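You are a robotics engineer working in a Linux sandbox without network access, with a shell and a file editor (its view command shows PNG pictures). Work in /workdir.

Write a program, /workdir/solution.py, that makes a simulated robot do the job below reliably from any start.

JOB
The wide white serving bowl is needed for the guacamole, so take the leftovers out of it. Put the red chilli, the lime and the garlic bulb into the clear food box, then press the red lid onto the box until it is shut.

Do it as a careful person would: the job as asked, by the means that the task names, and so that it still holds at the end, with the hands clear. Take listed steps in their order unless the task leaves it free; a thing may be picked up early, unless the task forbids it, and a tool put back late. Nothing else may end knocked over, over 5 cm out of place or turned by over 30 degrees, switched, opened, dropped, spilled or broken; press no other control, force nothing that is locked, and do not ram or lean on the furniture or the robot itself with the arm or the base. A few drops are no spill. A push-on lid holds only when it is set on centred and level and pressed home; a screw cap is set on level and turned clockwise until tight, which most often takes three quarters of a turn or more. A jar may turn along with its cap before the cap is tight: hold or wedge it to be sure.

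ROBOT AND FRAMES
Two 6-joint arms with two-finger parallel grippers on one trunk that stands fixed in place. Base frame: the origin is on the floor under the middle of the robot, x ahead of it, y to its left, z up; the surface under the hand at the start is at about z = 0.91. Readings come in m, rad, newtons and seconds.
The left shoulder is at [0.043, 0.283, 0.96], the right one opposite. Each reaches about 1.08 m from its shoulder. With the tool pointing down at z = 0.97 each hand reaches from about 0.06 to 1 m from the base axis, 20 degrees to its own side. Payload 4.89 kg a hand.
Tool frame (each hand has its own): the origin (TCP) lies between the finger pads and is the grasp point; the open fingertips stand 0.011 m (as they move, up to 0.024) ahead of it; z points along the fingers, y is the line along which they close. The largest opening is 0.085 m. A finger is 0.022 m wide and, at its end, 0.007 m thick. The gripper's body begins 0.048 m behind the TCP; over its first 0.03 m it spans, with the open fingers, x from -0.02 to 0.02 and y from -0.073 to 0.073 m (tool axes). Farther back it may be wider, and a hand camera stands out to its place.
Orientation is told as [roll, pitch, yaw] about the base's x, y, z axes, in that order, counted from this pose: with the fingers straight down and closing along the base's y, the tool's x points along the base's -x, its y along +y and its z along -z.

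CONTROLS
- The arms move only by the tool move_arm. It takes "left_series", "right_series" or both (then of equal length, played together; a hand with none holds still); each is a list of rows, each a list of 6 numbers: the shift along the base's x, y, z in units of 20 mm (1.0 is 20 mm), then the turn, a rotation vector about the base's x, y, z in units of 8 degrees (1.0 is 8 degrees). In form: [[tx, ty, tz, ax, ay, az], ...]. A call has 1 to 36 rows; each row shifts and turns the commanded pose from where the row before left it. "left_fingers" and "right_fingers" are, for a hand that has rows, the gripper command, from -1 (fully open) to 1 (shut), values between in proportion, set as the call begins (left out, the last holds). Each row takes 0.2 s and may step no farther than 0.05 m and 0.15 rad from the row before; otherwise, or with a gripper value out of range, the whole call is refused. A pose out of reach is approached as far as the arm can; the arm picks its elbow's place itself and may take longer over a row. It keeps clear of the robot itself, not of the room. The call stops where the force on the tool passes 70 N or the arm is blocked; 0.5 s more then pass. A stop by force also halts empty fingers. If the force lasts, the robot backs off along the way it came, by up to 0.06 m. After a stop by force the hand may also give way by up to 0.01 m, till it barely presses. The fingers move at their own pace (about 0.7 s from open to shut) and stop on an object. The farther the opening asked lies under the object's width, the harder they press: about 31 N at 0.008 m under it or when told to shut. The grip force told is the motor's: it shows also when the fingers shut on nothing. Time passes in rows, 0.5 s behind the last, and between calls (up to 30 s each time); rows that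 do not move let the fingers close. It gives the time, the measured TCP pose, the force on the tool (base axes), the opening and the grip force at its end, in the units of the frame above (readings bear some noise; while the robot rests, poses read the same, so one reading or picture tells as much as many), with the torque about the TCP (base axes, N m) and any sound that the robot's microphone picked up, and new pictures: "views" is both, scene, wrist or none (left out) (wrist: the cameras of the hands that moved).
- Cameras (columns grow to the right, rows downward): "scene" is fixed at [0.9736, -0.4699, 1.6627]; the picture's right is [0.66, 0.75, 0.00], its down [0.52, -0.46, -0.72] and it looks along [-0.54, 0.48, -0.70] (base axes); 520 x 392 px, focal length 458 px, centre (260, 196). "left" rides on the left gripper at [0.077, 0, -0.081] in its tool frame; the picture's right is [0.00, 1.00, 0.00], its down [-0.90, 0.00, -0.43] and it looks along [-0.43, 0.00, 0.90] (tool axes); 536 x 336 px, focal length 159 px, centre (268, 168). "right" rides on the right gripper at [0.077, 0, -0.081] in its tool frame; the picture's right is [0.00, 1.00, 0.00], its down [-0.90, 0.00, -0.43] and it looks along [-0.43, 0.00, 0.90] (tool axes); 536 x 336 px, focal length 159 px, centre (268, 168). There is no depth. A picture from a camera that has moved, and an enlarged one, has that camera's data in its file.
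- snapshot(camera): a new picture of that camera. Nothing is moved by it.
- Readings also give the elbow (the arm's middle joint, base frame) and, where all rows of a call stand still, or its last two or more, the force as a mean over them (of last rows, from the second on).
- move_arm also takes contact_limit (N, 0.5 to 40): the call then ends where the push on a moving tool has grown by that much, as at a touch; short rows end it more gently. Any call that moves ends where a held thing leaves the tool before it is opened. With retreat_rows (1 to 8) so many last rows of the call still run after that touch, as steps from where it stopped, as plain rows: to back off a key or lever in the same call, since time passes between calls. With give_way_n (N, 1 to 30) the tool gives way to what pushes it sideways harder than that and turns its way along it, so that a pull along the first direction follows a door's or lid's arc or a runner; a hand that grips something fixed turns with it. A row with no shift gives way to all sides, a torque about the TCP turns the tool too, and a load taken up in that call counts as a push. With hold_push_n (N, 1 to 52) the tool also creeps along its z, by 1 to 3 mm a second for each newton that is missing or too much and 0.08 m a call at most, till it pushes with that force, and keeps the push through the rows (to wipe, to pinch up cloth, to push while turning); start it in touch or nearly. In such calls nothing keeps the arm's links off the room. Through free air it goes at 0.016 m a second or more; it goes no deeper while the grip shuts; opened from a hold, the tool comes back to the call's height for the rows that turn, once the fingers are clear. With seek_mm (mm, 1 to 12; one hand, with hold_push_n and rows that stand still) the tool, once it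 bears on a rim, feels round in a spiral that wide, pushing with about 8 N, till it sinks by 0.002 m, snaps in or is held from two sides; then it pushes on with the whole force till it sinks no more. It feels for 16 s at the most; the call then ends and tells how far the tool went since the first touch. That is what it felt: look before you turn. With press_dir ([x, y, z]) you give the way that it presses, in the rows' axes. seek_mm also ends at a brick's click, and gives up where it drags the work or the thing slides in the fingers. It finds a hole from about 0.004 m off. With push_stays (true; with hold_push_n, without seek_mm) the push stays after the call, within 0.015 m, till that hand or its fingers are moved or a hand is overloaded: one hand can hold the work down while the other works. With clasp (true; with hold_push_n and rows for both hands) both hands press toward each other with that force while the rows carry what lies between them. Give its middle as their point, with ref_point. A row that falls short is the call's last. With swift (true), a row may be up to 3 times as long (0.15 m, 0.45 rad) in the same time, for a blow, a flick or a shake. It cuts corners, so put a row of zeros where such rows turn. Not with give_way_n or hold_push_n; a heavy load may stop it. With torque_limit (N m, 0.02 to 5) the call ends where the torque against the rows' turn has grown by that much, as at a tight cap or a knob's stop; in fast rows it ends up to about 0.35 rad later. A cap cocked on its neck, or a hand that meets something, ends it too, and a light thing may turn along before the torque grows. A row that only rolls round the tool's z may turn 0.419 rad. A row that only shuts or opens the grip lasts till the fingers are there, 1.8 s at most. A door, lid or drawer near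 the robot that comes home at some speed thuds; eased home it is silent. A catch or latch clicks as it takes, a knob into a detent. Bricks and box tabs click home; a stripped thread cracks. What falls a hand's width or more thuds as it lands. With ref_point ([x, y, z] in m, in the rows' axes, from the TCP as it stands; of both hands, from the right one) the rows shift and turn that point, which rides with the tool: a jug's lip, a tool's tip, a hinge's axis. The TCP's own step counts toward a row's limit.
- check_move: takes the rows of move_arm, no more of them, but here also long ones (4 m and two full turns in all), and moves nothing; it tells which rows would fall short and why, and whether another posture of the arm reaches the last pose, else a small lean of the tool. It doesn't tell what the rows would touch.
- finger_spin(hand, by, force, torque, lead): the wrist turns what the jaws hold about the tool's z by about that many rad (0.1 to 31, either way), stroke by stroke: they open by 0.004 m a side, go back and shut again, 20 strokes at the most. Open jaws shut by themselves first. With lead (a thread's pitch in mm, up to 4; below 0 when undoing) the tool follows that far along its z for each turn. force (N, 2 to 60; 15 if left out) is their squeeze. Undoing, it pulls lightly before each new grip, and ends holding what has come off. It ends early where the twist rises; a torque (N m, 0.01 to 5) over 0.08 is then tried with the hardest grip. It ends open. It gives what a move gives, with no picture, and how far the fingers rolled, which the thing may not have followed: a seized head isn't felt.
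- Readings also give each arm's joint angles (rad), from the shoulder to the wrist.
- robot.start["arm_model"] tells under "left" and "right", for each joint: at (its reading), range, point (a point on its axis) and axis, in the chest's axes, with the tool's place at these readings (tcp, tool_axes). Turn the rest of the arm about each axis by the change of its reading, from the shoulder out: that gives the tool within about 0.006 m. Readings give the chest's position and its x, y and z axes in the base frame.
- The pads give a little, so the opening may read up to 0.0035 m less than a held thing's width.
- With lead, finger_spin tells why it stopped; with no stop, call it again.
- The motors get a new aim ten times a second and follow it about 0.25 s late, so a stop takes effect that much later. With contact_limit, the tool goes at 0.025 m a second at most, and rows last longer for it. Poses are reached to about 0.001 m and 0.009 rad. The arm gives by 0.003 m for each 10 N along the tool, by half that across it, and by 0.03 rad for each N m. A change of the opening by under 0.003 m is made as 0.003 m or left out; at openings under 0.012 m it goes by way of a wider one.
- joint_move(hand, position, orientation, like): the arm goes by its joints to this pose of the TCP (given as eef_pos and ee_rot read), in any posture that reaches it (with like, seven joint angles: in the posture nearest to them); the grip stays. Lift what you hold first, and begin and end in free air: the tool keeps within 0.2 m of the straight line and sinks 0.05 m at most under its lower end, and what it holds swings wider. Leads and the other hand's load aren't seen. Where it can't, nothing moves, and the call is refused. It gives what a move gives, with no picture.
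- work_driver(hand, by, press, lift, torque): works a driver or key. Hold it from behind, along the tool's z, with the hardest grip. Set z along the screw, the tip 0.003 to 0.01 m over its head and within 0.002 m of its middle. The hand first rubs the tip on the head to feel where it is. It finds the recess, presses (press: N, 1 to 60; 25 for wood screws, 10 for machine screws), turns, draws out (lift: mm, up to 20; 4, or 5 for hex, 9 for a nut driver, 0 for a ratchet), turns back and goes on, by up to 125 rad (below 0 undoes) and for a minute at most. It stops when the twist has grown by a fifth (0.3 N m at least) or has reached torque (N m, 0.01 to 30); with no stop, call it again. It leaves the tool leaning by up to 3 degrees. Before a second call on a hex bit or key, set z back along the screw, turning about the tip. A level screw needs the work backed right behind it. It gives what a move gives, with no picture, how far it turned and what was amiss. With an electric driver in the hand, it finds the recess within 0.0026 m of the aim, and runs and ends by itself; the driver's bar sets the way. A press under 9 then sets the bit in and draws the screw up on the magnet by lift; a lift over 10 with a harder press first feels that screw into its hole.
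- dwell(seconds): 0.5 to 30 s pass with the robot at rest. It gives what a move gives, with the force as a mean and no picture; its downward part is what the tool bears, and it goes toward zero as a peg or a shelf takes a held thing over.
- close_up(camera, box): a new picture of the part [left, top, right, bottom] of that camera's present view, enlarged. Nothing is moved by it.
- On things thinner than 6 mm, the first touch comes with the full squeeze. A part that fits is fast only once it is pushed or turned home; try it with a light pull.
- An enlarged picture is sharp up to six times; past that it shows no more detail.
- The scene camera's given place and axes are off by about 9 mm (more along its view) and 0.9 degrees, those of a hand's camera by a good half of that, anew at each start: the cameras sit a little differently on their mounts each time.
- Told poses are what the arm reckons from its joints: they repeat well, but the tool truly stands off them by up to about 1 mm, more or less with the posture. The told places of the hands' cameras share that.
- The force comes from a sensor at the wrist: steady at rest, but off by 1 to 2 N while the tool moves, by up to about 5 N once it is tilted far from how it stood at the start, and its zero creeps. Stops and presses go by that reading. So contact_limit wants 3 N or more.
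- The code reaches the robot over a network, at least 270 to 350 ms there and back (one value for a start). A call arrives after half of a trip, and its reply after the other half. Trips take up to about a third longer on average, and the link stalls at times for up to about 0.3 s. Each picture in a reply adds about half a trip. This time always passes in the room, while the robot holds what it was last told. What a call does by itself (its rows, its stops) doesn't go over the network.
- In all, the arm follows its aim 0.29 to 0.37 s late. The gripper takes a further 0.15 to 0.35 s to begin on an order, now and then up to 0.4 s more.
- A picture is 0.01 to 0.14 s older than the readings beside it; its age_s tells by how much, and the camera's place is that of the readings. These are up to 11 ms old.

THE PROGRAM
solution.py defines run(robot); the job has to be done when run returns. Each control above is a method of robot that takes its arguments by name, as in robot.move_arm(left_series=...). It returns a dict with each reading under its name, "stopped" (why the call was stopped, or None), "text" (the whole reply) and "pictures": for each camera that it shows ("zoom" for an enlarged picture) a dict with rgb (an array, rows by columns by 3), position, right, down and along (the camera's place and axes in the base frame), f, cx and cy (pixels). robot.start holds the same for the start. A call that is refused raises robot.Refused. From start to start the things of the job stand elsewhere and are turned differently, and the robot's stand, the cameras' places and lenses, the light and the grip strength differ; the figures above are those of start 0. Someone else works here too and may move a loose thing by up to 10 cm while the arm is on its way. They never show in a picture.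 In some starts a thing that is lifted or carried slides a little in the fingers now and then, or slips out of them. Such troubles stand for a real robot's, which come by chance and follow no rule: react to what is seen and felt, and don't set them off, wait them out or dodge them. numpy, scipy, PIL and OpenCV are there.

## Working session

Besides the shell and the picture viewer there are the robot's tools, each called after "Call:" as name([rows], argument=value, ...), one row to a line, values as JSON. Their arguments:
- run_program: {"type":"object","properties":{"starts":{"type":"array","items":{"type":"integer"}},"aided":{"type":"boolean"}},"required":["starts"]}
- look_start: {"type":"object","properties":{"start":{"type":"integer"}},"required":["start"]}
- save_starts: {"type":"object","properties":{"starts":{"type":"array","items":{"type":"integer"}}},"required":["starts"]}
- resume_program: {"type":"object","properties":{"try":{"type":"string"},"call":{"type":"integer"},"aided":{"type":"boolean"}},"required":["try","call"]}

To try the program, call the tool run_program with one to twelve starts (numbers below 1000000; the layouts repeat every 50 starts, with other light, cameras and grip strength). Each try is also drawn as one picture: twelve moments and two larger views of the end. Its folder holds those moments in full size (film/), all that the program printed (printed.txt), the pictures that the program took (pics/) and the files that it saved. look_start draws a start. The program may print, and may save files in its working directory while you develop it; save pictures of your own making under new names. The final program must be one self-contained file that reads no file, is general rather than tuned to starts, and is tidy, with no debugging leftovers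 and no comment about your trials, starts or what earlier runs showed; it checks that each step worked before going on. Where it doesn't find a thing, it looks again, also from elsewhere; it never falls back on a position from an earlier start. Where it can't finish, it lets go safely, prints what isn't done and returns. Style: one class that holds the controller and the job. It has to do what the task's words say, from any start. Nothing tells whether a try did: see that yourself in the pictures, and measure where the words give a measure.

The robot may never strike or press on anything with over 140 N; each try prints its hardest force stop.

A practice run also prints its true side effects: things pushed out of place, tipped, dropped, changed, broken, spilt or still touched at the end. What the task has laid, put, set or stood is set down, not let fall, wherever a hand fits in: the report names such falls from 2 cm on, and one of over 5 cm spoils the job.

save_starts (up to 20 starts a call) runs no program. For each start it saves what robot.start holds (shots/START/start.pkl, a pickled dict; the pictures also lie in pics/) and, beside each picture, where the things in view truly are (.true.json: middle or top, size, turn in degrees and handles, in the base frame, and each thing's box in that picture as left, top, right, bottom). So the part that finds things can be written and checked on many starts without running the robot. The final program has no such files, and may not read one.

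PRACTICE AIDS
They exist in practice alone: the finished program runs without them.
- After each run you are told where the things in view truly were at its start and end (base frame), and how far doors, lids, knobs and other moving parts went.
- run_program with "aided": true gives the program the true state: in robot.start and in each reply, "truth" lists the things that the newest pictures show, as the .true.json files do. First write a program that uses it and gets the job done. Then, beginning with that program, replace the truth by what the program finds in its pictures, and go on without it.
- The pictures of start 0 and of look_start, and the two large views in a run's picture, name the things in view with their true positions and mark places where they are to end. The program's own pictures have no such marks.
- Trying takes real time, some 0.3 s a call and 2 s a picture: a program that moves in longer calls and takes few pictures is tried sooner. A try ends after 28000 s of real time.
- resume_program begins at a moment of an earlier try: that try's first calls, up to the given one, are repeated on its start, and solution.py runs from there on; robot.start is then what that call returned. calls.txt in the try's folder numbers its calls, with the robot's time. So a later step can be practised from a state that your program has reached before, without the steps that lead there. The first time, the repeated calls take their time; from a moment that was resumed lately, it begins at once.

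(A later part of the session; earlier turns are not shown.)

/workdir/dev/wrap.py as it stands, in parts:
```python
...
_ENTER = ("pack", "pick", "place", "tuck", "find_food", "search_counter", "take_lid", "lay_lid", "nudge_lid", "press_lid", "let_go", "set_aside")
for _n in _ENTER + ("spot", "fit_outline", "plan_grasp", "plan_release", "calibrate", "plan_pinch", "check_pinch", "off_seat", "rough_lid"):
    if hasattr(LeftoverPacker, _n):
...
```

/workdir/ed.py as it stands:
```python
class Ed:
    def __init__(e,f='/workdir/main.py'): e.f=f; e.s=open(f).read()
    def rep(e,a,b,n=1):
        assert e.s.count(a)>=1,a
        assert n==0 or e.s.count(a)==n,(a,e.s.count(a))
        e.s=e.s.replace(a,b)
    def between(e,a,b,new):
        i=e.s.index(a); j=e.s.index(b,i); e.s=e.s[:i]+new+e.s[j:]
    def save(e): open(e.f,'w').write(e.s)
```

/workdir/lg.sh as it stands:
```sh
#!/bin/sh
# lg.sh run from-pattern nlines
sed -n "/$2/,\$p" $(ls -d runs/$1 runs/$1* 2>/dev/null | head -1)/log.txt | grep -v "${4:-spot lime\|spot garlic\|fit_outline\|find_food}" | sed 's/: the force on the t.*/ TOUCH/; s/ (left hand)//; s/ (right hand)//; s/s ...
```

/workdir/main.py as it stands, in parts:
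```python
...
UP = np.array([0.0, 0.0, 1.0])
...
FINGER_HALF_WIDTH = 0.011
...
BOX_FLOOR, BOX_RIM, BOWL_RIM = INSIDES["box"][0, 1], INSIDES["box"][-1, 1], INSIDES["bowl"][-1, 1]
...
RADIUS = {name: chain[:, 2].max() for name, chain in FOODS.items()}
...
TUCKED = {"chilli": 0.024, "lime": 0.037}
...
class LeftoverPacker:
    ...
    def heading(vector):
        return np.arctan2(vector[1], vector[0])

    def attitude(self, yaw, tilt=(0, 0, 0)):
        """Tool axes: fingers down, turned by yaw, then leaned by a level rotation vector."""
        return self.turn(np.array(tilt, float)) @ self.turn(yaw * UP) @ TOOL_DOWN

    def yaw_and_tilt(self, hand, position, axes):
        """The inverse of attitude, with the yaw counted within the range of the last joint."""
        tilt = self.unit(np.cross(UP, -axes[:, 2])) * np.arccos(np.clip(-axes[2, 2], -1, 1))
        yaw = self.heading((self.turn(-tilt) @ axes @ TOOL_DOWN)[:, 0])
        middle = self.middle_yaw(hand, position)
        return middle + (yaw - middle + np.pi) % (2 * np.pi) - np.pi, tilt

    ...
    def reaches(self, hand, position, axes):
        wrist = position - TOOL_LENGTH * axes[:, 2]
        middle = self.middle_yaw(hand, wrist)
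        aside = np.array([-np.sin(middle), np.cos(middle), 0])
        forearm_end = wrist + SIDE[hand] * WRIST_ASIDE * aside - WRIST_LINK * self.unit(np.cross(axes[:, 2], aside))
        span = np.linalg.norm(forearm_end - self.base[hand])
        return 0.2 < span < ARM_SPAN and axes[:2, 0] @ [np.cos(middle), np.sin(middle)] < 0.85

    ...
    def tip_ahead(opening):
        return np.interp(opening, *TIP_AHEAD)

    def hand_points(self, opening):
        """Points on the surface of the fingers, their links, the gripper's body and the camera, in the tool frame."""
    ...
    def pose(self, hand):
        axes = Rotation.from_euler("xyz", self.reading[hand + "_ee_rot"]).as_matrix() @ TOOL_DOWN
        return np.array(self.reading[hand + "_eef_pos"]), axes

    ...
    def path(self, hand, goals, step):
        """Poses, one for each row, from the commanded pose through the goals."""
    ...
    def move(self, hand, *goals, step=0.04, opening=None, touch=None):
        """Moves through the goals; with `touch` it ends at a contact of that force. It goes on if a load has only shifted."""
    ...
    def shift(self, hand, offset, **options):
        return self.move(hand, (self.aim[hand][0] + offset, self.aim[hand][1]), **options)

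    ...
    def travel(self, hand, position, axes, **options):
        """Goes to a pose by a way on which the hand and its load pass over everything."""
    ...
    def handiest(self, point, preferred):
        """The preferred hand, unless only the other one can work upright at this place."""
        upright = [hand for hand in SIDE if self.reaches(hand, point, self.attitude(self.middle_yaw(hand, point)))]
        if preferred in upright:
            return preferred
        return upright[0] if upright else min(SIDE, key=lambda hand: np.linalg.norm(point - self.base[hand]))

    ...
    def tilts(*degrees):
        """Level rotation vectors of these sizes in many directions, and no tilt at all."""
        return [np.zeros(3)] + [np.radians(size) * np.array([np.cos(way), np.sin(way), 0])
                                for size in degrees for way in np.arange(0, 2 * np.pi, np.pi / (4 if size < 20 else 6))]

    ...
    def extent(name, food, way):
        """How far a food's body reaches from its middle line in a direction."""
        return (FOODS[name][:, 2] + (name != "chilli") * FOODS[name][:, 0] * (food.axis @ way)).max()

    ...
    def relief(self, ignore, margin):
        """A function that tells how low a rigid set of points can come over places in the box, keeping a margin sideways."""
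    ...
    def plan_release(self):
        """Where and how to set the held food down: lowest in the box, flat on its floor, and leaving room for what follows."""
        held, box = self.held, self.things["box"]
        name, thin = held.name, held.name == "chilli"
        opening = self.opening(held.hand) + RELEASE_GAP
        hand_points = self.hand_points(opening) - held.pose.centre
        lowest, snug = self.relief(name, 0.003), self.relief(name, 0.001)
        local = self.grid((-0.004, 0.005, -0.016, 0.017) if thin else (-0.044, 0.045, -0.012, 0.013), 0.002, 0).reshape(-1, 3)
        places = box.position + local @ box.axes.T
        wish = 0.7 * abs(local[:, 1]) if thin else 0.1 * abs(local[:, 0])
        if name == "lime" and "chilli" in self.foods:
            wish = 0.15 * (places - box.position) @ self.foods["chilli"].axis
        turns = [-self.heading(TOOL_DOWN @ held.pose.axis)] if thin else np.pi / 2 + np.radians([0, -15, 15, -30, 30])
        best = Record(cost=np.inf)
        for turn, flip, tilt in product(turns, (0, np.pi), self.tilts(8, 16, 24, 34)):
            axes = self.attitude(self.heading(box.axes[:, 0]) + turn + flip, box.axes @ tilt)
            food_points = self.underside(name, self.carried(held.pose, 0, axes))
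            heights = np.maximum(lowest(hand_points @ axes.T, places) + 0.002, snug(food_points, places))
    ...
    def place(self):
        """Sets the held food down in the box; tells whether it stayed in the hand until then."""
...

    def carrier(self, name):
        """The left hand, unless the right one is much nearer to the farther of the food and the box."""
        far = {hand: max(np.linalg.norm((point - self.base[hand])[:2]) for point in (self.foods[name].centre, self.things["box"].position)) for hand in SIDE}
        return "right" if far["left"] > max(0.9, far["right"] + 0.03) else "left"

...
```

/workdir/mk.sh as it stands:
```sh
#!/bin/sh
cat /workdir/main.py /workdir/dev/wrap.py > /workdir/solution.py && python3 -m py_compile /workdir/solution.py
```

View /tmp/o.png

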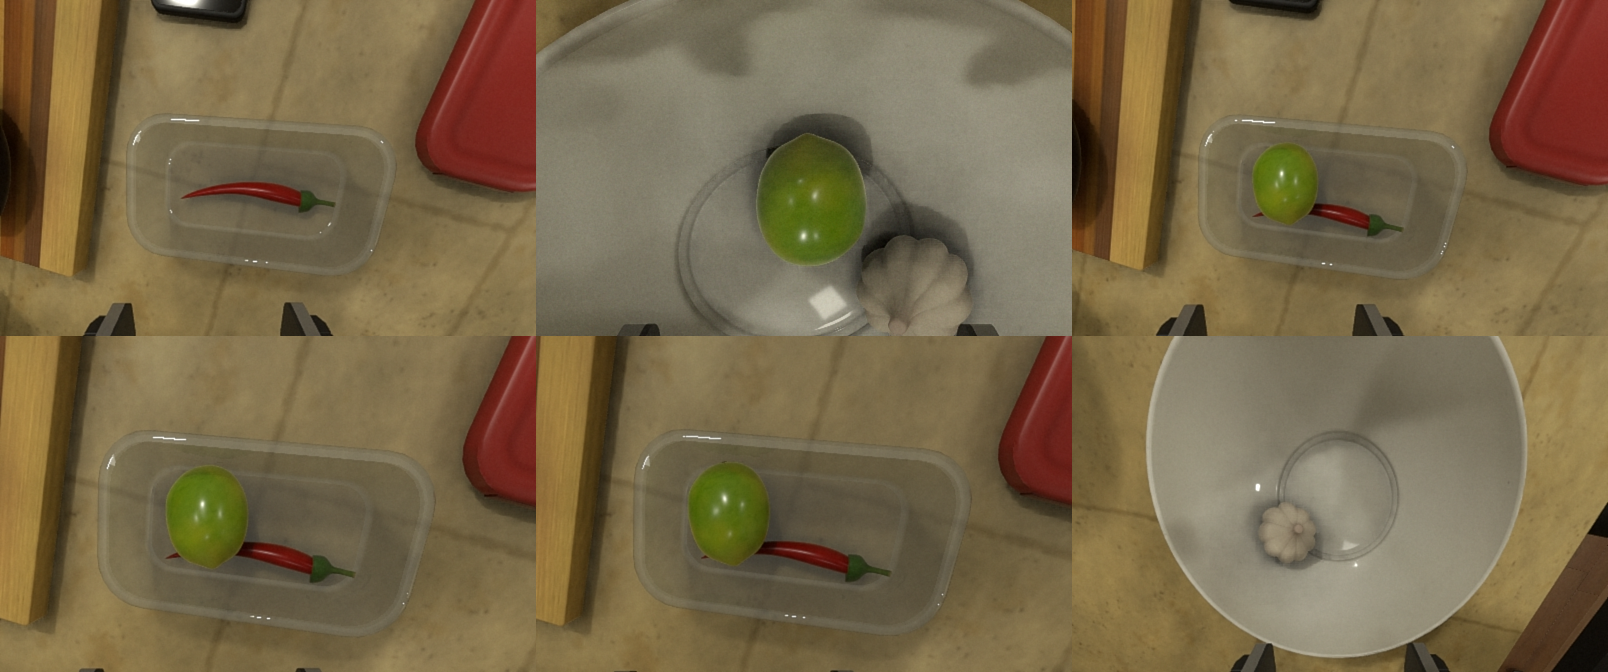

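```bash
cd /workdir && cat > cq.py <<'EOF'
import sys,glob,re,numpy as np
for d in sorted(glob.glob(f'/workdir/runs/{sys.argv[1]}*'),key=lambda d:(d.split('/')[-1][:3],int(d.split('start')[-1]))):
    L=open(d+'/log.txt').read().splitlines(); out=[]; state=0
    for l in L:
        if l.startswith('> pack (lime'): break
        m=re.match(r'  = fit_outline box -> \{position=(\[.*?\]) axes=R\(h=([-\d.]+).*sure=True',l)
        if m: p=np.array(eval(m[1])); h=np.radians(float(m[2])); ay=np.array([-np.sin(h),np.cos(h),0]); ax=np.array([np.cos(h),np.sin(h),0])
        m=re.match(r'  = plan_release .*z=(\[.*?\])\).*fall=([\d.]+).*local=(\[.*?\])',l)
        if m: rel=f"rel y={eval(m[3])[1]*1000:.0f} lean={np.array(eval(m[1]))@ay:.2f} fall={float(m[2])*1000:.0f}"
        if l.startswith('  = place'): state=1; out.append(rel)
        m=re.match(r'  = spot chilli -> \{centre=(\[.*?\]) axis=(\[.*?\]) bow=(\[.*?\])',l)
        if m and state: out.append(f"x={(np.array(eval(m[1]))-p)@ax*1000*np.sign(np.array(eval(m[2]))@ax):.0f} y={(np.array(eval(m[1]))-p)@ay*1000:.0f} bow={np.array(eval(m[3]))@ay:.1f} ax={np.array(eval(m[2]))@ay:.2f}")
    print(d.split('_')[-1],' | '.join(out))
EOF
python3 cq.py 038; python3 cq.py 021
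```

```text
Traceback (most recent call last):
  File "/workdir/cq.py", line 9, in <module>
    if m: rel=f"rel y={eval(m[3])[1]*1000:.0f} lean={np.array(eval(m[1]))@ay:.2f} fall={float(m[2])*1000:.0f}"
                                                                          ^^
NameError: name 'ay' is not defined. Did you mean: 'any'?
Traceback (most recent call last):
  File "/workdir/cq.py", line 9, in <module>
    if m: rel=f"rel y={eval(m[3])[1]*1000:.0f} lean={np.array(eval(m[1]))@ay:.2f} fall={float(m[2])*1000:.0f}"
                                                                          ^^
NameError: name 'ay' is not defined. Did you mean: 'any'?
```

```bash
cd /workdir && sed -i 's/out=\[\]; state=0/out=[]; state=0; ay=np.zeros(3)/' cq.py && python3 cq.py 038; python3 cq.py 021
```

```text
start1 rel y=2 lean=0.00 fall=16 | x=4 y=2 bow=-0.9 ax=-0.03 | x=5 y=3 bow=-0.9 ax=-0.02 | x=6 y=16 bow=-0.8 ax=0.00
start2 rel y=2 lean=0.00 fall=16 | x=5 y=10 bow=0.4 ax=0.12 | x=4 y=23 bow=0.3 ax=-0.02
start5 rel y=0 lean=0.00 fall=16 | x=7 y=-11 bow=-0.6 ax=-0.07 | x=6 y=-24 bow=-0.6 ax=0.05
start6 rel y=0 lean=0.00 fall=16 | x=5 y=-7 bow=-0.5 ax=-0.12 | x=6 y=-21 bow=-0.5 ax=0.01
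start7 rel y=-6 lean=-0.14 fall=19 | x=4 y=-8 bow=0.9 ax=0.01 | x=5 y=-18 bow=0.9 ax=-0.05
start9 rel y=-2 lean=0.00 fall=16 | x=9 y=-12 bow=-0.3 ax=-0.07 | x=6 y=-20 bow=-0.5 ax=-0.04
start13 rel y=2 lean=0.00 fall=17 | x=3 y=4 bow=-0.6 ax=-0.16 | x=3 y=4 bow=-0.5 ax=-0.17 | x=2 y=4 bow=-0.5 ax=-0.17 | x=2 y=4 bow=-0.5 ax=-0.17
start14 rel y=0 lean=0.00 fall=16 | x=-1 y=13 bow=0.4 ax=0.20 | x=-2 y=21 bow=0.4 ax=0.08
start15 rel y=-8 lean=-0.14 fall=17 | x=4 y=-14 bow=-0.6 ax=-0.10 | x=4 y=-18 bow=-0.6 ax=-0.06
start21 rel y=2 lean=0.00 fall=17 | x=6 y=2 bow=-0.9 ax=0.00 | x=5 y=3 bow=-0.9 ax=0.00 | x=6 y=17 bow=-0.8 ax=0.00
start36 rel y=2 lean=0.00 fall=16 | x=2 y=10 bow=0.3 ax=0.15 | x=3 y=22 bow=0.4 ax=0.02
start40 rel y=10 lean=0.10 fall=12 | x=7 y=-1 bow=-0.6 ax=-0.20 | x=5 y=-2 bow=-0.7 ax=-0.15 | x=7 y=-22 bow=-0.6 ax=0.00
start1 rel y=-4 lean=0.00 fall=12 | x=2 y=2 bow=0.4 ax=0.06 | x=-2 y=22 bow=0.3 ax=0.06
start2 rel y=-10 lean=-0.14 fall=21 | x=9 y=-11 bow=0.9 ax=0.01 | x=7 y=-18 bow=0.9 ax=0.03
start3 rel y=6 lean=0.00 fall=10 | x=7 y=-5 bow=-0.4 ax=-0.08 | x=7 y=-23 bow=-0.4 ax=0.06
start4 rel y=-10 lean=-0.10 fall=19 | x=-6 y=-11 bow=0.6 ax=0.03 | x=-4 y=-24 bow=0.4 ax=-0.06
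start5 rel y=4 lean=0.00 fall=18 | x=1 y=8 bow=-0.9 ax=-0.01 | x=3 y=17 bow=-0.8 ax=0.09
start9 rel y=-2 lean=0.00 fall=14 | x=8 y=3 bow=-0.8 ax=0.01 | x=3 y=15 bow=-0.9 ax=0.12 | x=4 y=18 bow=-0.9 ax=0.05
start13 rel y=-4 lean=-0.10 fall=12 | x=12 y=-16 bow=-0.4 ax=-0.08 | x=4 y=-24 bow=-0.4 ax=0.01
start21 rel y=-2 lean=0.00 fall=6 | x=-4 y=8 bow=-0.5 ax=0.11 | x=-3 y=24 bow=-0.4 ax=0.06
```

```bash
cd /workdir && for s in 13 1 21; do echo "=== $s"; ./lg.sh 038_start$s "> tuck (chilli" 14 "fit_outline|THING|spot (lime|garlic)" | cut -c1-200; done; sed -n '/def tuck/,/def carrier/p' main.py | head -5
```

```text
=== 13
> tuck (chilli,0.0040) #60
#61 t=129.2 l rows=15 [0.4538, 0.1708, 1.0132] [-0.073, -0.07, 0.134] w=0.0303/0.0 F=[0.1, 0.4, 0.3]  
#62 t=133.3 l rows=16 [0.4544, 0.1709, 0.9509] [-0.073, -0.07, 0.134] w=0.0303/0.0 F=[-0.1, 0.0, 0.6]  
#63 t=136.8 l rows=13 [0.4301, 0.1683, 0.9511] [-0.073, -0.07, 0.134] w=0.0303/0.1 F=[0.0, 0.1, 0.2]  
#64 t=138.0 l rows=1 [0.4322, 0.1685, 0.9508] [-0.073, -0.07, 0.134] w=0.0303/0.1 F=[-0.2, -0.3, -0.1]  
#65 t=139.9 l rows=5 [0.4322, 0.1685, 1.0131] [-0.073, -0.07, 0.134] w=0.0303/0.0 F=[0.0, 0.3, -0.6]  
= tuck chilli -> True
> find_food (chilli,box) #65
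#66 t=141.8 l rows=5 [0.492, 0.1773, 1.0647] [0.002, 0.007, 0.127] w=0.0303/0.1 F=[0.2, -0.3, 0.3]  
= fit_outline box -> {position=[0.4372, 0.1676, 0.968] axes=R(h=97.4,z=[0.0, 0.0, 1.0]) share=0.9474 sure=True}
= spot chilli -> {centre=[0.434, 0.1645, 0.9224] axis=[0.2922, -0.9563, -0.0087] bow=[0.5146, 0.1856, 0.0] error=0.0003}
= spot lime -> None
= spot garlic bulb -> None
= find_food chilli -> None
=== 1
> tuck (chilli,0.0040) #47
#48 t=108.8 l rows=18 [0.7195, -0.1342, 1.0152] [-0.074, -0.074, -0.62] w=0.0304/0.1 F=[-0.4, 0.3, 1.1]  
#49 t=112.9 l rows=16 [0.72, -0.1346, 0.9536] [-0.074, -0.074, -0.62] w=0.0304/0.0 F=[-0.2, 0.1, 1.0]  
TRUE chilli ([0.701, -0.122, 0.921], -123.0, 60)
#50 t=116.5 l rows=13 [0.6998, -0.1209, 0.9535] [-0.074, -0.074, -0.62] w=0.0304/0.0 F=[0.1, 0.0, 0.7]  
#51 t=117.7 l rows=1 [0.7011, -0.1221, 0.9534] [-0.074, -0.074, -0.62] w=0.0304/0.2 F=[-0.4, 0.0, 0.6]  
#52 t=119.6 l rows=5 [0.7012, -0.1221, 1.0143] [-0.074, -0.074, -0.62] w=0.0304/0.0 F=[-0.3, 0.4, 0.1]  
= tuck chilli -> True
> find_food (chilli,box) #52
#53 t=124.2 l rows=18 [0.7209, -0.0666, 1.0667] [-0.002, 0.002, 1.304] w=0.0304/0.1 F=[0.2, 0.0, 0.1]  
= fit_outline box -> {position=[0.7058, -0.1212, 0.968] axes=R(h=54.1,z=[0.0, 0.0, 1.0]) share=0.9013 sure=True}
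= spot chilli -> {centre=[0.7002, -0.123, 0.9227] axis=[-0.5716, -0.8205, -0.0066] bow=[0.7437, -0.4642, 0.0] error=0.0003}
= spot lime -> None
= spot garlic bulb -> None
=== 21
> tuck (chilli,0.0040) #49
#50 t=123.2 l rows=18 [0.4184, 0.5593, 1.1896] [-0.002, -0.007, 0.002] w=0.064/0.2 F=[0.2, -0.6, 0.1]  
#51 t=128.2 r rows=18 [0.8019, -0.1486, 1.016] [-0.073, -0.073, -1.398] w=0.0304/0.1 F=[-1.2, -0.2, 0.9]  
#52 t=132.3 r rows=16 [0.8019, -0.149, 0.9533] [-0.073, -0.073, -1.396] w=0.0304/0.1 F=[-0.6, 0.0, 1.4]  
TRUE chilli ([0.795, -0.123, 0.923], -169.0, 30)
#53 t=135.9 r rows=13 [0.7985, -0.129, 0.9554] [-0.072, -0.073, -1.398] w=0.0304/0.1 F=[0.5, -0.3, 2.5] row 13: the force on thet 
TRUE chilli ([0.796, -0.124, 0.922], -168.0, 40)
#54 t=137.1 r rows=1 [0.7989, -0.1317, 0.9545] [-0.073, -0.074, -1.396] w=0.0304/0.1 F=[0.5, -0.1, 3.6]  
TRUE chilli ([0.796, -0.126, 0.921], -168.0, 60)
#55 t=138.9 r rows=4 [0.7989, -0.1323, 1.0123] [-0.073, -0.074, -1.396] w=0.0304/0.0 F=[-0.2, -0.2, -0.6]  
= tuck chilli -> True
> find_food (chilli,box) #55
#56 t=142.8 r rows=15 [0.419, -0.5591, 1.1881] [-0.002, -0.002, 0.005] w=0.0304/0.0 F=[0.0, 0.5, 0.2]  
#57 t=148.0 l rows=21 [0.8009, -0.0807, 1.0611] [-0.157, 0.138, 1.805] w=0.064/0.1 F=[0.4, 0.0, -0.2]  
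    def tuck(self, name, tolerance):
        """Pushes the chilli toward a side of the box, or the lime toward an end; tells whether that was needed."""
        food, box, thin = self.foods[name], self.things["box"], name == "chilli"
        across = box.axes[:, int(thin)]
        way = across * np.copysign(1, across @ (food.centre - box.position))
```

```bash
cd /workdir && cat > /tmp/e3.py <<'EOF'
import sys; sys.path.insert(0,'/workdir')
from ed import Ed
e=Ed()
e.between("    def tuck(self, name, tolerance):","    def carrier(self, name):",'''    def plan_tuck(self, name, hand, way):
        """The push that brings a food against the box's wall in this direction, with the fingertips as low as there is room for."""
        food, box, thin = self.foods[name], self.things["box"], name == "chilli"
        slack, opening = TUCKED[name] - way @ (food.centre - box.position), 0.03 * thin
        lead = self.extent(name, food, way) + (FINGER_HALF_WIDTH if thin else 0.013)
        starts = food.centre - (lead + np.arange(0.002, 0.022, 0.001))[:, None] * way
        ends = food.centre + (np.linspace(-0.002, slack, 6) - lead)[:, None] * way
        lowest, rest = self.relief(None, 0.002), self.relief(name, 0.002)
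        best = Record(cost=np.inf)
        for flip, tilt in product((-np.pi / 2, np.pi / 2), self.tilts(6, 12, 24)):
            axes = self.attitude(self.heading(box.axes[:, 0]) + flip, box.axes @ tilt)
            tip = self.tip_ahead(opening) * axes[:, 2]
            points = self.hand_points(opening) @ axes.T - tip
            heights = np.maximum(lowest(points, starts), rest(points, ends).max()) + 0.002
            heights = np.maximum(heights, BOX_FLOOR + RADIUS[name] - 0.009)
            k = (heights - 0.2 * np.minimum(np.arange(len(starts)) * 0.001, 0.005)).argmin()
            start, end = (np.append(place[:2], heights[k]) - tip for place in (starts[k], ends[-1]))
            over = start + (BOX_RIM + 0.02 - heights[k]) * UP
            cost = heights[k] + 3 * max(0, heights[k] - food.centre[2]) + 0.01 * np.linalg.norm(tilt) + 0.2 * slack - 0.007 * food.bow @ way
            cost += 0.0003 * abs(self.yaw_and_tilt(hand, start, axes)[0] - self.yaw_and_tilt(hand, *self.aim[hand])[0])
            if cost < best.cost and all(self.reaches(hand, position, axes) for position in (over, start, end)):
                best = Record(cost=cost, way=way, over=over, start=start, end=end, axes=axes, opening=opening)
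        return best

    def tuck(self, name, tolerance):
        """Pushes the chilli to a side of the box, its back to the wall if it can, or the lime to an end; tells whether it pushed."""
        food, box, thin = self.foods[name], self.things["box"], name == "chilli"
        across, offset = box.axes[:, int(thin)], food.centre - box.position
        if TUCKED[name] - abs(across @ offset) + 0.03 * thin * abs(across @ food.axis) < tolerance:
            return False
        hand = self.handiest(food.centre + 0.07 * UP, "left")
        push = min((self.plan_tuck(name, hand, way) for way in (across, -across) if way @ offset >= -0.012 * thin), key=lambda push: push.cost)
        if not np.isfinite(push.cost):
            return False
        self.travel(hand, push.over, push.axes, opening=push.opening)
        self.move(hand, (push.start, push.axes), step=0.004, touch=3)
        if self.pose(hand)[0][2] < push.start[2] + 0.004:
            self.move(hand, (np.append(push.end[:2], self.aim[hand][0][2]), push.axes), step=0.002, touch=4)
            self.shift(hand, -0.003 * push.way)
        self.shift(hand, (push.over[2] - self.aim[hand][0][2]) * UP, step=0.015)
        return True

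''')
e.rep("wish = 0.7 * abs(local[:, 1]) if thin else 0.1 * abs(local[:, 0])","wish = -0.7 * abs(local[:, 1]) if thin else 0.1 * abs(local[:, 0])")
e.save()
EOF
python3 /tmp/e3.py && sed -i 's/"plan_grasp", "plan_release",/"plan_grasp", "plan_release", "plan_tuck",/' dev/wrap.py && ./mk.sh; ./lg.sh 038_start15 "> press_lid" 30 "fit_outline|THING|spot" | cut -c1-190
```

```text
> press_lid (right) #142
#143 t=306.7 r rows=4 [0.7447, -0.0802, 1.0288] [0.004, 0.0, 1.678] w=0.0/33.8 F=[0.3, -0.1, 0.3]  
TRUE chilli ([0.772, -0.083, 0.922], -86.0, 127)
TRUE food box ([0.747, -0.081, 0.94], 96.0, 0)
TRUE lid ([0.747, -0.082, 0.971], -84.0, 0)
#144 t=312.6 r rows=28 [0.7448, -0.0795, 1.0001] [0.0, 0.009, 1.677] w=0.0/34.1 F=[0.8, 0.1, 0.5] row 25: the force on thet 
#145 t=314.2 r rows=4 [0.7443, -0.0799, 1.0285] [0.004, 0.0, 1.677] w=0.0/33.7 F=[0.5, 0.5, -0.1]  
= press_lid right -> False
#146 t=316.0 r rows=4 [0.7382, -0.0234, 1.0656] [0.004, 0.0, 1.677] w=0.0/34.1 F=[0.6, 0.0, 0.5]  
= fit_outline lid -> {position=[0.7391, -0.0499, 0.91] axes=R(h=95.9,z=[0.0, 0.0, 1.0]) share=0.1890 sure=False}
= rough_lid  -> {position=[0.7459, -0.0776, 0.9636] axes=R(h=-84.4,z=[0.01, 0.02, 1.0]) error=0.0001}
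= fit_outline lid -> {position=[0.746, -0.0809, 0.9627] axes=R(h=96.5,z=[0.01, -0.0, 1.0]) share=1.0000 sure=True}
= off_seat  -> (0.0015,-0.0078)
> press_lid (right) #147
#148 t=318.3 r rows=4 [0.7453, -0.0808, 1.0291] [0.004, 0.0, 1.677] w=0.0/34.3 F=[0.4, 0.8, 0.6]  
TRUE chilli ([0.773, -0.083, 0.922], -86.0, 127)
TRUE food box ([0.748, -0.081, 0.94], 96.0, 0)
TRUE lime ([0.745, -0.114, 0.939], -7.0, 18)
TRUE garlic bulb ([0.741, -0.058, 0.942], -37.0, 2)
TRUE lid ([0.748, -0.081, 0.969], -84.0, 0)
#149 t=324.8 r rows=28 [0.7463, -0.0806, 0.9979] [-0.005, 0.002, 1.677] w=0.0/32.0 F=[1.3, 0.3, 4.4] row 28: the force on thet ['heard: snap']
TRUE garlic bulb ([0.74, -0.058, 0.94], -37.0, 0)
#150 t=326.5 r rows=4 [0.7454, -0.081, 1.0266] [-0.002, 0.004, 1.677] w=0.0/33.8 F=[0.5, -0.1, 0.1]  
= press_lid right -> True
#151 t=330.6 r rows=16 [0.4192, -0.5594, 1.1894] [0.007, -0.004, -0.001] w=0.0/34.3 F=[0.1, -0.1, 0.2]  
```

Call:
run_program(starts=[1,13,15,21,40,0,8,10,11,12,42,45], aided=true)

```text
start 1: the program ran to its end; ended at 380 s after 164 calls; force stops 0; side effects: chilli broken; picture: runs/056_start1/film.png
truly, at the start (base frame, m): chilli middle [0.694, 0.154, 0.928], turned -108.0 degrees; food box middle [0.706, -0.121, 0.94], turned 54.0 degrees; lime middle [0.665, 0.177, 0.941], turned -34.0 degrees; garlic bulb middle [0.645, 0.133, 0.948], turned -41.0 degrees; lid middle [0.63, -0.355, 0.918], turned -90.0 degrees; black phone middle [0.828, -0.304, 0.914], turned -85.0 degrees; serving bowl middle [0.69, 0.15, 0.96], turned -90.0 degrees
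truly, at the end (base frame, m): chilli middle [0.684, -0.117, 0.921], turned -115.0 degrees; food box middle [0.708, -0.121, 0.94], turned 54.0 degrees; lime middle [0.738, -0.089, 0.937], turned -51.0 degrees; garlic bulb middle [0.709, -0.137, 0.943], turned -109.0 degrees; potato masher middle [0.71, 0.52, 0.94], turned -90.0 degrees
sim time 379.6 calls 164

start 13: the program ran to its end; ended at 522 s after 262 calls; force stops 0; side effects: none; picture: runs/056_start13/film.png
truly, at the start (base frame, m): chilli middle [0.644, 0.254, 0.928], turned -108.0 degrees; food box middle [0.437, 0.168, 0.94], turned -83.0 degrees; lime middle [0.615, 0.277, 0.941], turned -34.0 degrees; garlic bulb middle [0.595, 0.233, 0.948], turned -41.0 degrees; lid middle [0.459, -0.16, 0.918], turned -90.0 degrees; serving bowl middle [0.64, 0.25, 0.96], turned -90.0 degrees; potato masher middle [0.66, 0.62, 0.94], turned -90.0 degrees; fork middle [0.74, 0.62, 0.921], turned -90.0 degrees
truly, at the end (base frame, m): food box middle [0.432, 0.134, 0.94], turned -84.0 degrees; lime middle [0.434, 0.169, 0.938], turned -12.0 degrees; garlic bulb middle [0.44, 0.101, 0.948], turned 147.0 degrees; potato masher middle [0.66, 0.62, 0.94], turned -90.0 degrees; serving bowl middle [0.64, 0.25, 0.96], turned -90.0 degrees
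sim time 522.0 calls 262

start 15: the program ran to its end; ended at 346 s after 162 calls; force stops 0; side effects: none; picture: runs/056_start15/film.png
truly, at the start (base frame, m): chilli middle [0.694, 0.154, 0.928], turned -108.0 degrees; food box middle [0.746, -0.08, 0.94], turned 96.0 degrees; lime middle [0.665, 0.177, 0.941], turned -34.0 degrees; garlic bulb middle [0.645, 0.133, 0.948], turned -41.0 degrees; serving bowl middle [0.69, 0.15, 0.96], turned -90.0 degrees; lid middle [0.466, -0.26, 0.918], turned -90.0 degrees; potato masher middle [0.71, 0.52, 0.94], turned -90.0 degrees
truly, at the end (base frame, m): chilli middle [0.726, -0.077, 0.922], turned 106.0 degrees; food box middle [0.747, -0.069, 0.94], turned 99.0 degrees; lime middle [0.749, -0.045, 0.938], turned -1.0 degrees; garlic bulb middle [0.754, -0.112, 0.94], turned 157.0 degrees; potato masher middle [0.71, 0.52, 0.94], turned -90.0 degrees
sim time 346.0 calls 162

start 21: the program ran to its end; ended at 881 s after 429 calls; force stops 0; side effects: box was pushed out of place; picture: runs/056_start21/film.png
truly, at the start (base frame, m): chilli middle [0.744, 0.154, 0.928], turned -108.0 degrees; food box middle [0.8, -0.128, 0.94], turned 10.0 degrees; lime middle [0.715, 0.177, 0.941], turned -34.0 degrees; garlic bulb middle [0.695, 0.133, 0.948], turned -41.0 degrees; lid middle [0.649, -0.26, 0.918], turned -90.0 degrees; black phone middle [0.878, -0.304, 0.914], turned -85.0 degrees; fourth worktop cupboard drawer middle [0.685, -0.42, 0.761], slid to 0.0 (shut 0.0, open 0.34)
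truly, at the end (base frame, m): chilli middle [0.718, -0.119, 0.921], turned -171.0 degrees; food box middle [0.723, -0.136, 0.94], turned 8.0 degrees; lime middle [0.758, -0.138, 0.938], turned -105.0 degrees; garlic bulb middle [0.702, -0.149, 0.947], turned 50.0 degrees; potato masher middle [0.76, 0.52, 0.94], turned -90.0 degrees
truly, parts that move: fourth worktop cupboard drawer slides from 0 (shut) to 340 (open) mm: 0 at the start, 0 to 0 on the way, 0 at the end
sim time 880.6 calls 429

start 40: the program ran to its end; ended at 367 s after 170 calls; force stops 0; side effects: none; picture: runs/056_start40/film.png
truly, at the start (base frame, m): chilli middle [0.694, 0.204, 0.928], turned -108.0 degrees; food box middle [0.468, 0.134, 0.94], turned 85.0 degrees; lime middle [0.665, 0.227, 0.941], turned -34.0 degrees; garlic bulb middle [0.645, 0.183, 0.948], turned -41.0 degrees; lid middle [0.512, -0.21, 0.918], turned -90.0 degrees; serving bowl middle [0.69, 0.2, 0.96], turned -90.0 degrees
truly, at the end (base frame, m): chilli middle [0.441, 0.136, 0.921], turned -94.0 degrees; food box middle [0.458, 0.135, 0.94], turned 89.0 degrees; lime middle [0.465, 0.1, 0.941], turned -28.0 degrees; garlic bulb middle [0.469, 0.173, 0.943], turned 98.0 degrees; potato masher middle [0.71, 0.57, 0.94], turned -90.0 degrees
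sim time 367.2 calls 170

start 0: the program ran to its end; ended at 350 s after 162 calls; force stops 0; side effects: none; picture: runs/056_start0/film.png
truly, at the start (base frame, m): chilli middle [0.694, 0.204, 0.928], turned -108.0 degrees; food box middle [0.652, -0.096, 0.94], turned 95.0 degrees; lime middle [0.665, 0.227, 0.941], turned -34.0 degrees; garlic bulb middle [0.645, 0.183, 0.948], turned -41.0 degrees; lid middle [0.63, -0.341, 0.918], turned -90.0 degrees; serving bowl middle [0.69, 0.2, 0.96], turned -90.0 degrees; black phone middle [0.828, -0.254, 0.914], turned -85.0 degrees
truly, at the end (base frame, m): chilli middle [0.627, -0.115, 0.92], turned -82.0 degrees; food box middle [0.645, -0.106, 0.94], turned 92.0 degrees; lime middle [0.65, -0.07, 0.937], turned 173.0 degrees; garlic bulb middle [0.652, -0.119, 0.949], turned 152.0 degrees; potato masher middle [0.71, 0.57, 0.94], turned -90.0 degrees
sim time 350.1 calls 162

start 8: the program ran to its end; ended at 302 s after 134 calls; force stops 0; side effects: none; picture: runs/056_start8/film.png
truly, at the start (base frame, m): chilli middle [0.694, 0.154, 0.928], turned -108.0 degrees; food box middle [0.498, -0.096, 0.94], turned 4.0 degrees; lime middle [0.665, 0.177, 0.941], turned -34.0 degrees; garlic bulb middle [0.645, 0.133, 0.948], turned -41.0 degrees; serving bowl middle [0.69, 0.15, 0.96], turned -90.0 degrees; lid middle [0.63, -0.322, 0.918], turned -90.0 degrees; potato masher middle [0.71, 0.52, 0.94], turned -90.0 degrees
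truly, at the end (base frame, m): chilli middle [0.485, -0.122, 0.922], turned -177.0 degrees; food box middle [0.488, -0.097, 0.94], turned 7.0 degrees; lime middle [0.463, -0.092, 0.937], turned -104.0 degrees; garlic bulb middle [0.528, -0.092, 0.942], turned 56.0 degrees; potato masher middle [0.71, 0.52, 0.94], turned -90.0 degrees
truly, parts that move: third worktop cupboard drawer slides from 0 (shut) to 340 (open) mm: 0 at the start, 0 to 0 on the way, 0 at the end
sim time 301.6 calls 134

start 10: the program ran to its end; ended at 298 s after 133 calls; force stops 0; side effects: none; picture: runs/056_start10/film.png
truly, at the start (base frame, m): chilli middle [0.644, 0.254, 0.928], turned -108.0 degrees; food box middle [0.507, -0.024, 0.94], turned 148.0 degrees; lime middle [0.615, 0.277, 0.941], turned -34.0 degrees; garlic bulb middle [0.595, 0.233, 0.948], turned -41.0 degrees; lid middle [0.58, -0.21, 0.918], turned -90.0 degrees; serving bowl middle [0.64, 0.25, 0.96], turned -90.0 degrees
truly, at the end (base frame, m): chilli middle [0.514, -0.001, 0.921], turned 149.0 degrees; food box middle [0.506, -0.017, 0.94], turned 151.0 degrees; lime middle [0.537, -0.043, 0.938], turned 45.0 degrees; garlic bulb middle [0.476, -0.005, 0.948], turned 0.0 degrees; potato masher middle [0.66, 0.62, 0.94], turned -90.0 degrees; fork middle [0.74, 0.62, 0.921], turned -90.0 degrees
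sim time 297.8 calls 133

start 11: the program ran to its end; ended at 303 s after 132 calls; force stops 0; side effects: none; picture: runs/056_start11/film.png
truly, at the start (base frame, m): chilli middle [0.744, 0.254, 0.928], turned -108.0 degrees; food box middle [0.57, 0.022, 0.94], turned 85.0 degrees; lime middle [0.715, 0.277, 0.941], turned -34.0 degrees; garlic bulb middle [0.695, 0.233, 0.948], turned -41.0 degrees; lid middle [0.593, -0.16, 0.918], turned -90.0 degrees; serving bowl middle [0.74, 0.25, 0.96], turned -90.0 degrees
truly, at the end (base frame, m): chilli middle [0.544, 0.018, 0.921], turned -91.0 degrees; food box middle [0.562, 0.023, 0.94], turned 85.0 degrees; lime middle [0.571, 0.064, 0.937], turned -12.0 degrees; garlic bulb middle [0.573, 0.001, 0.943], turned -34.0 degrees; potato masher middle [0.76, 0.62, 0.94], turned -90.0 degrees
truly, parts that move: fourth worktop cupboard drawer slides from 0 (shut) to 340 (open) mm: 0 at the start, 0 to 0 on the way, 0 at the end; third worktop cupboard drawer slides from 0 (shut) to 340 (open) mm: 0 at the start, 0 to 0 on the way, 0 at the end
sim time 303.1 calls 132

start 12: the program ran to its end; ended at 532 s after 233 calls; force stops 0; side effects: none; picture: runs/056_start12/film.png
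truly, at the start (base frame, m): chilli middle [0.744, 0.254, 0.928], turned -108.0 degrees; food box middle [0.547, -0.1, 0.94], turned 100.0 degrees; lime middle [0.715, 0.277, 0.941], turned -34.0 degrees; garlic bulb middle [0.695, 0.233, 0.948], turned -41.0 degrees; serving bowl middle [0.74, 0.25, 0.96], turned -90.0 degrees
truly, at the end (base frame, m): chilli middle [0.525, -0.107, 0.921], turned -80.0 degrees; food box middle [0.541, -0.102, 0.94], turned 101.0 degrees; lime middle [0.552, -0.14, 0.939], turned 44.0 degrees; garlic bulb middle [0.547, -0.079, 0.943], turned -23.0 degrees; potato masher middle [0.76, 0.62, 0.94], turned -90.0 degrees
truly, parts that move: fourth worktop cupboard drawer slides from 0 (shut) to 340 (open) mm: 0 at the start, 0 to 0 on the way, 0 at the end; third worktop cupboard drawer slides from 0 (shut) to 340 (open) mm: 0 at the start, 0 to 0 on the way, 0 at the end
sim time 532.0 calls 233

start 42: the program ran to its end; ended at 291 s after 134 calls; force stops 0; side effects: none; picture: runs/056_start42/film.png
truly, at the start (base frame, m): chilli middle [0.694, 0.254, 0.928], turned -108.0 degrees; food box middle [0.643, 0.018, 0.94], turned 27.0 degrees; lime middle [0.665, 0.277, 0.941], turned -34.0 degrees; garlic bulb middle [0.645, 0.233, 0.948], turned -41.0 degrees; lid middle [0.63, -0.195, 0.918], turned -90.0 degrees; serving bowl middle [0.69, 0.25, 0.96], turned -90.0 degrees
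truly, at the end (base frame, m): chilli middle [0.646, -0.007, 0.922], turned -155.0 degrees; food box middle [0.639, 0.016, 0.94], turned 28.0 degrees; lime middle [0.611, 0.008, 0.938], turned 114.0 degrees; garlic bulb middle [0.674, 0.038, 0.943], turned 89.0 degrees; potato masher middle [0.71, 0.62, 0.94], turned -90.0 degrees
sim time 291.1 calls 134

start 45: the program ran to its end; ended at 354 s after 138 calls; force stops 0; side effects: none; picture: runs/056_start45/film.png
truly, at the start (base frame, m): chilli middle [0.694, 0.154, 0.928], turned -108.0 degrees; food box middle [0.77, -0.101, 0.94], turned 93.0 degrees; lime middle [0.665, 0.177, 0.941], turned -34.0 degrees; garlic bulb middle [0.645, 0.133, 0.948], turned -41.0 degrees; serving bowl middle [0.69, 0.15, 0.96], turned -90.0 degrees
truly, at the end (base frame, m): chilli middle [0.748, -0.108, 0.921], turned -86.0 degrees; food box middle [0.766, -0.102, 0.94], turned 91.0 degrees; lime middle [0.771, -0.069, 0.938], turned -26.0 degrees; garlic bulb middle [0.777, -0.145, 0.944], turned 136.0 degrees; potato masher middle [0.71, 0.52, 0.94], turned -90.0 degrees
sim time 353.8 calls 138
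```

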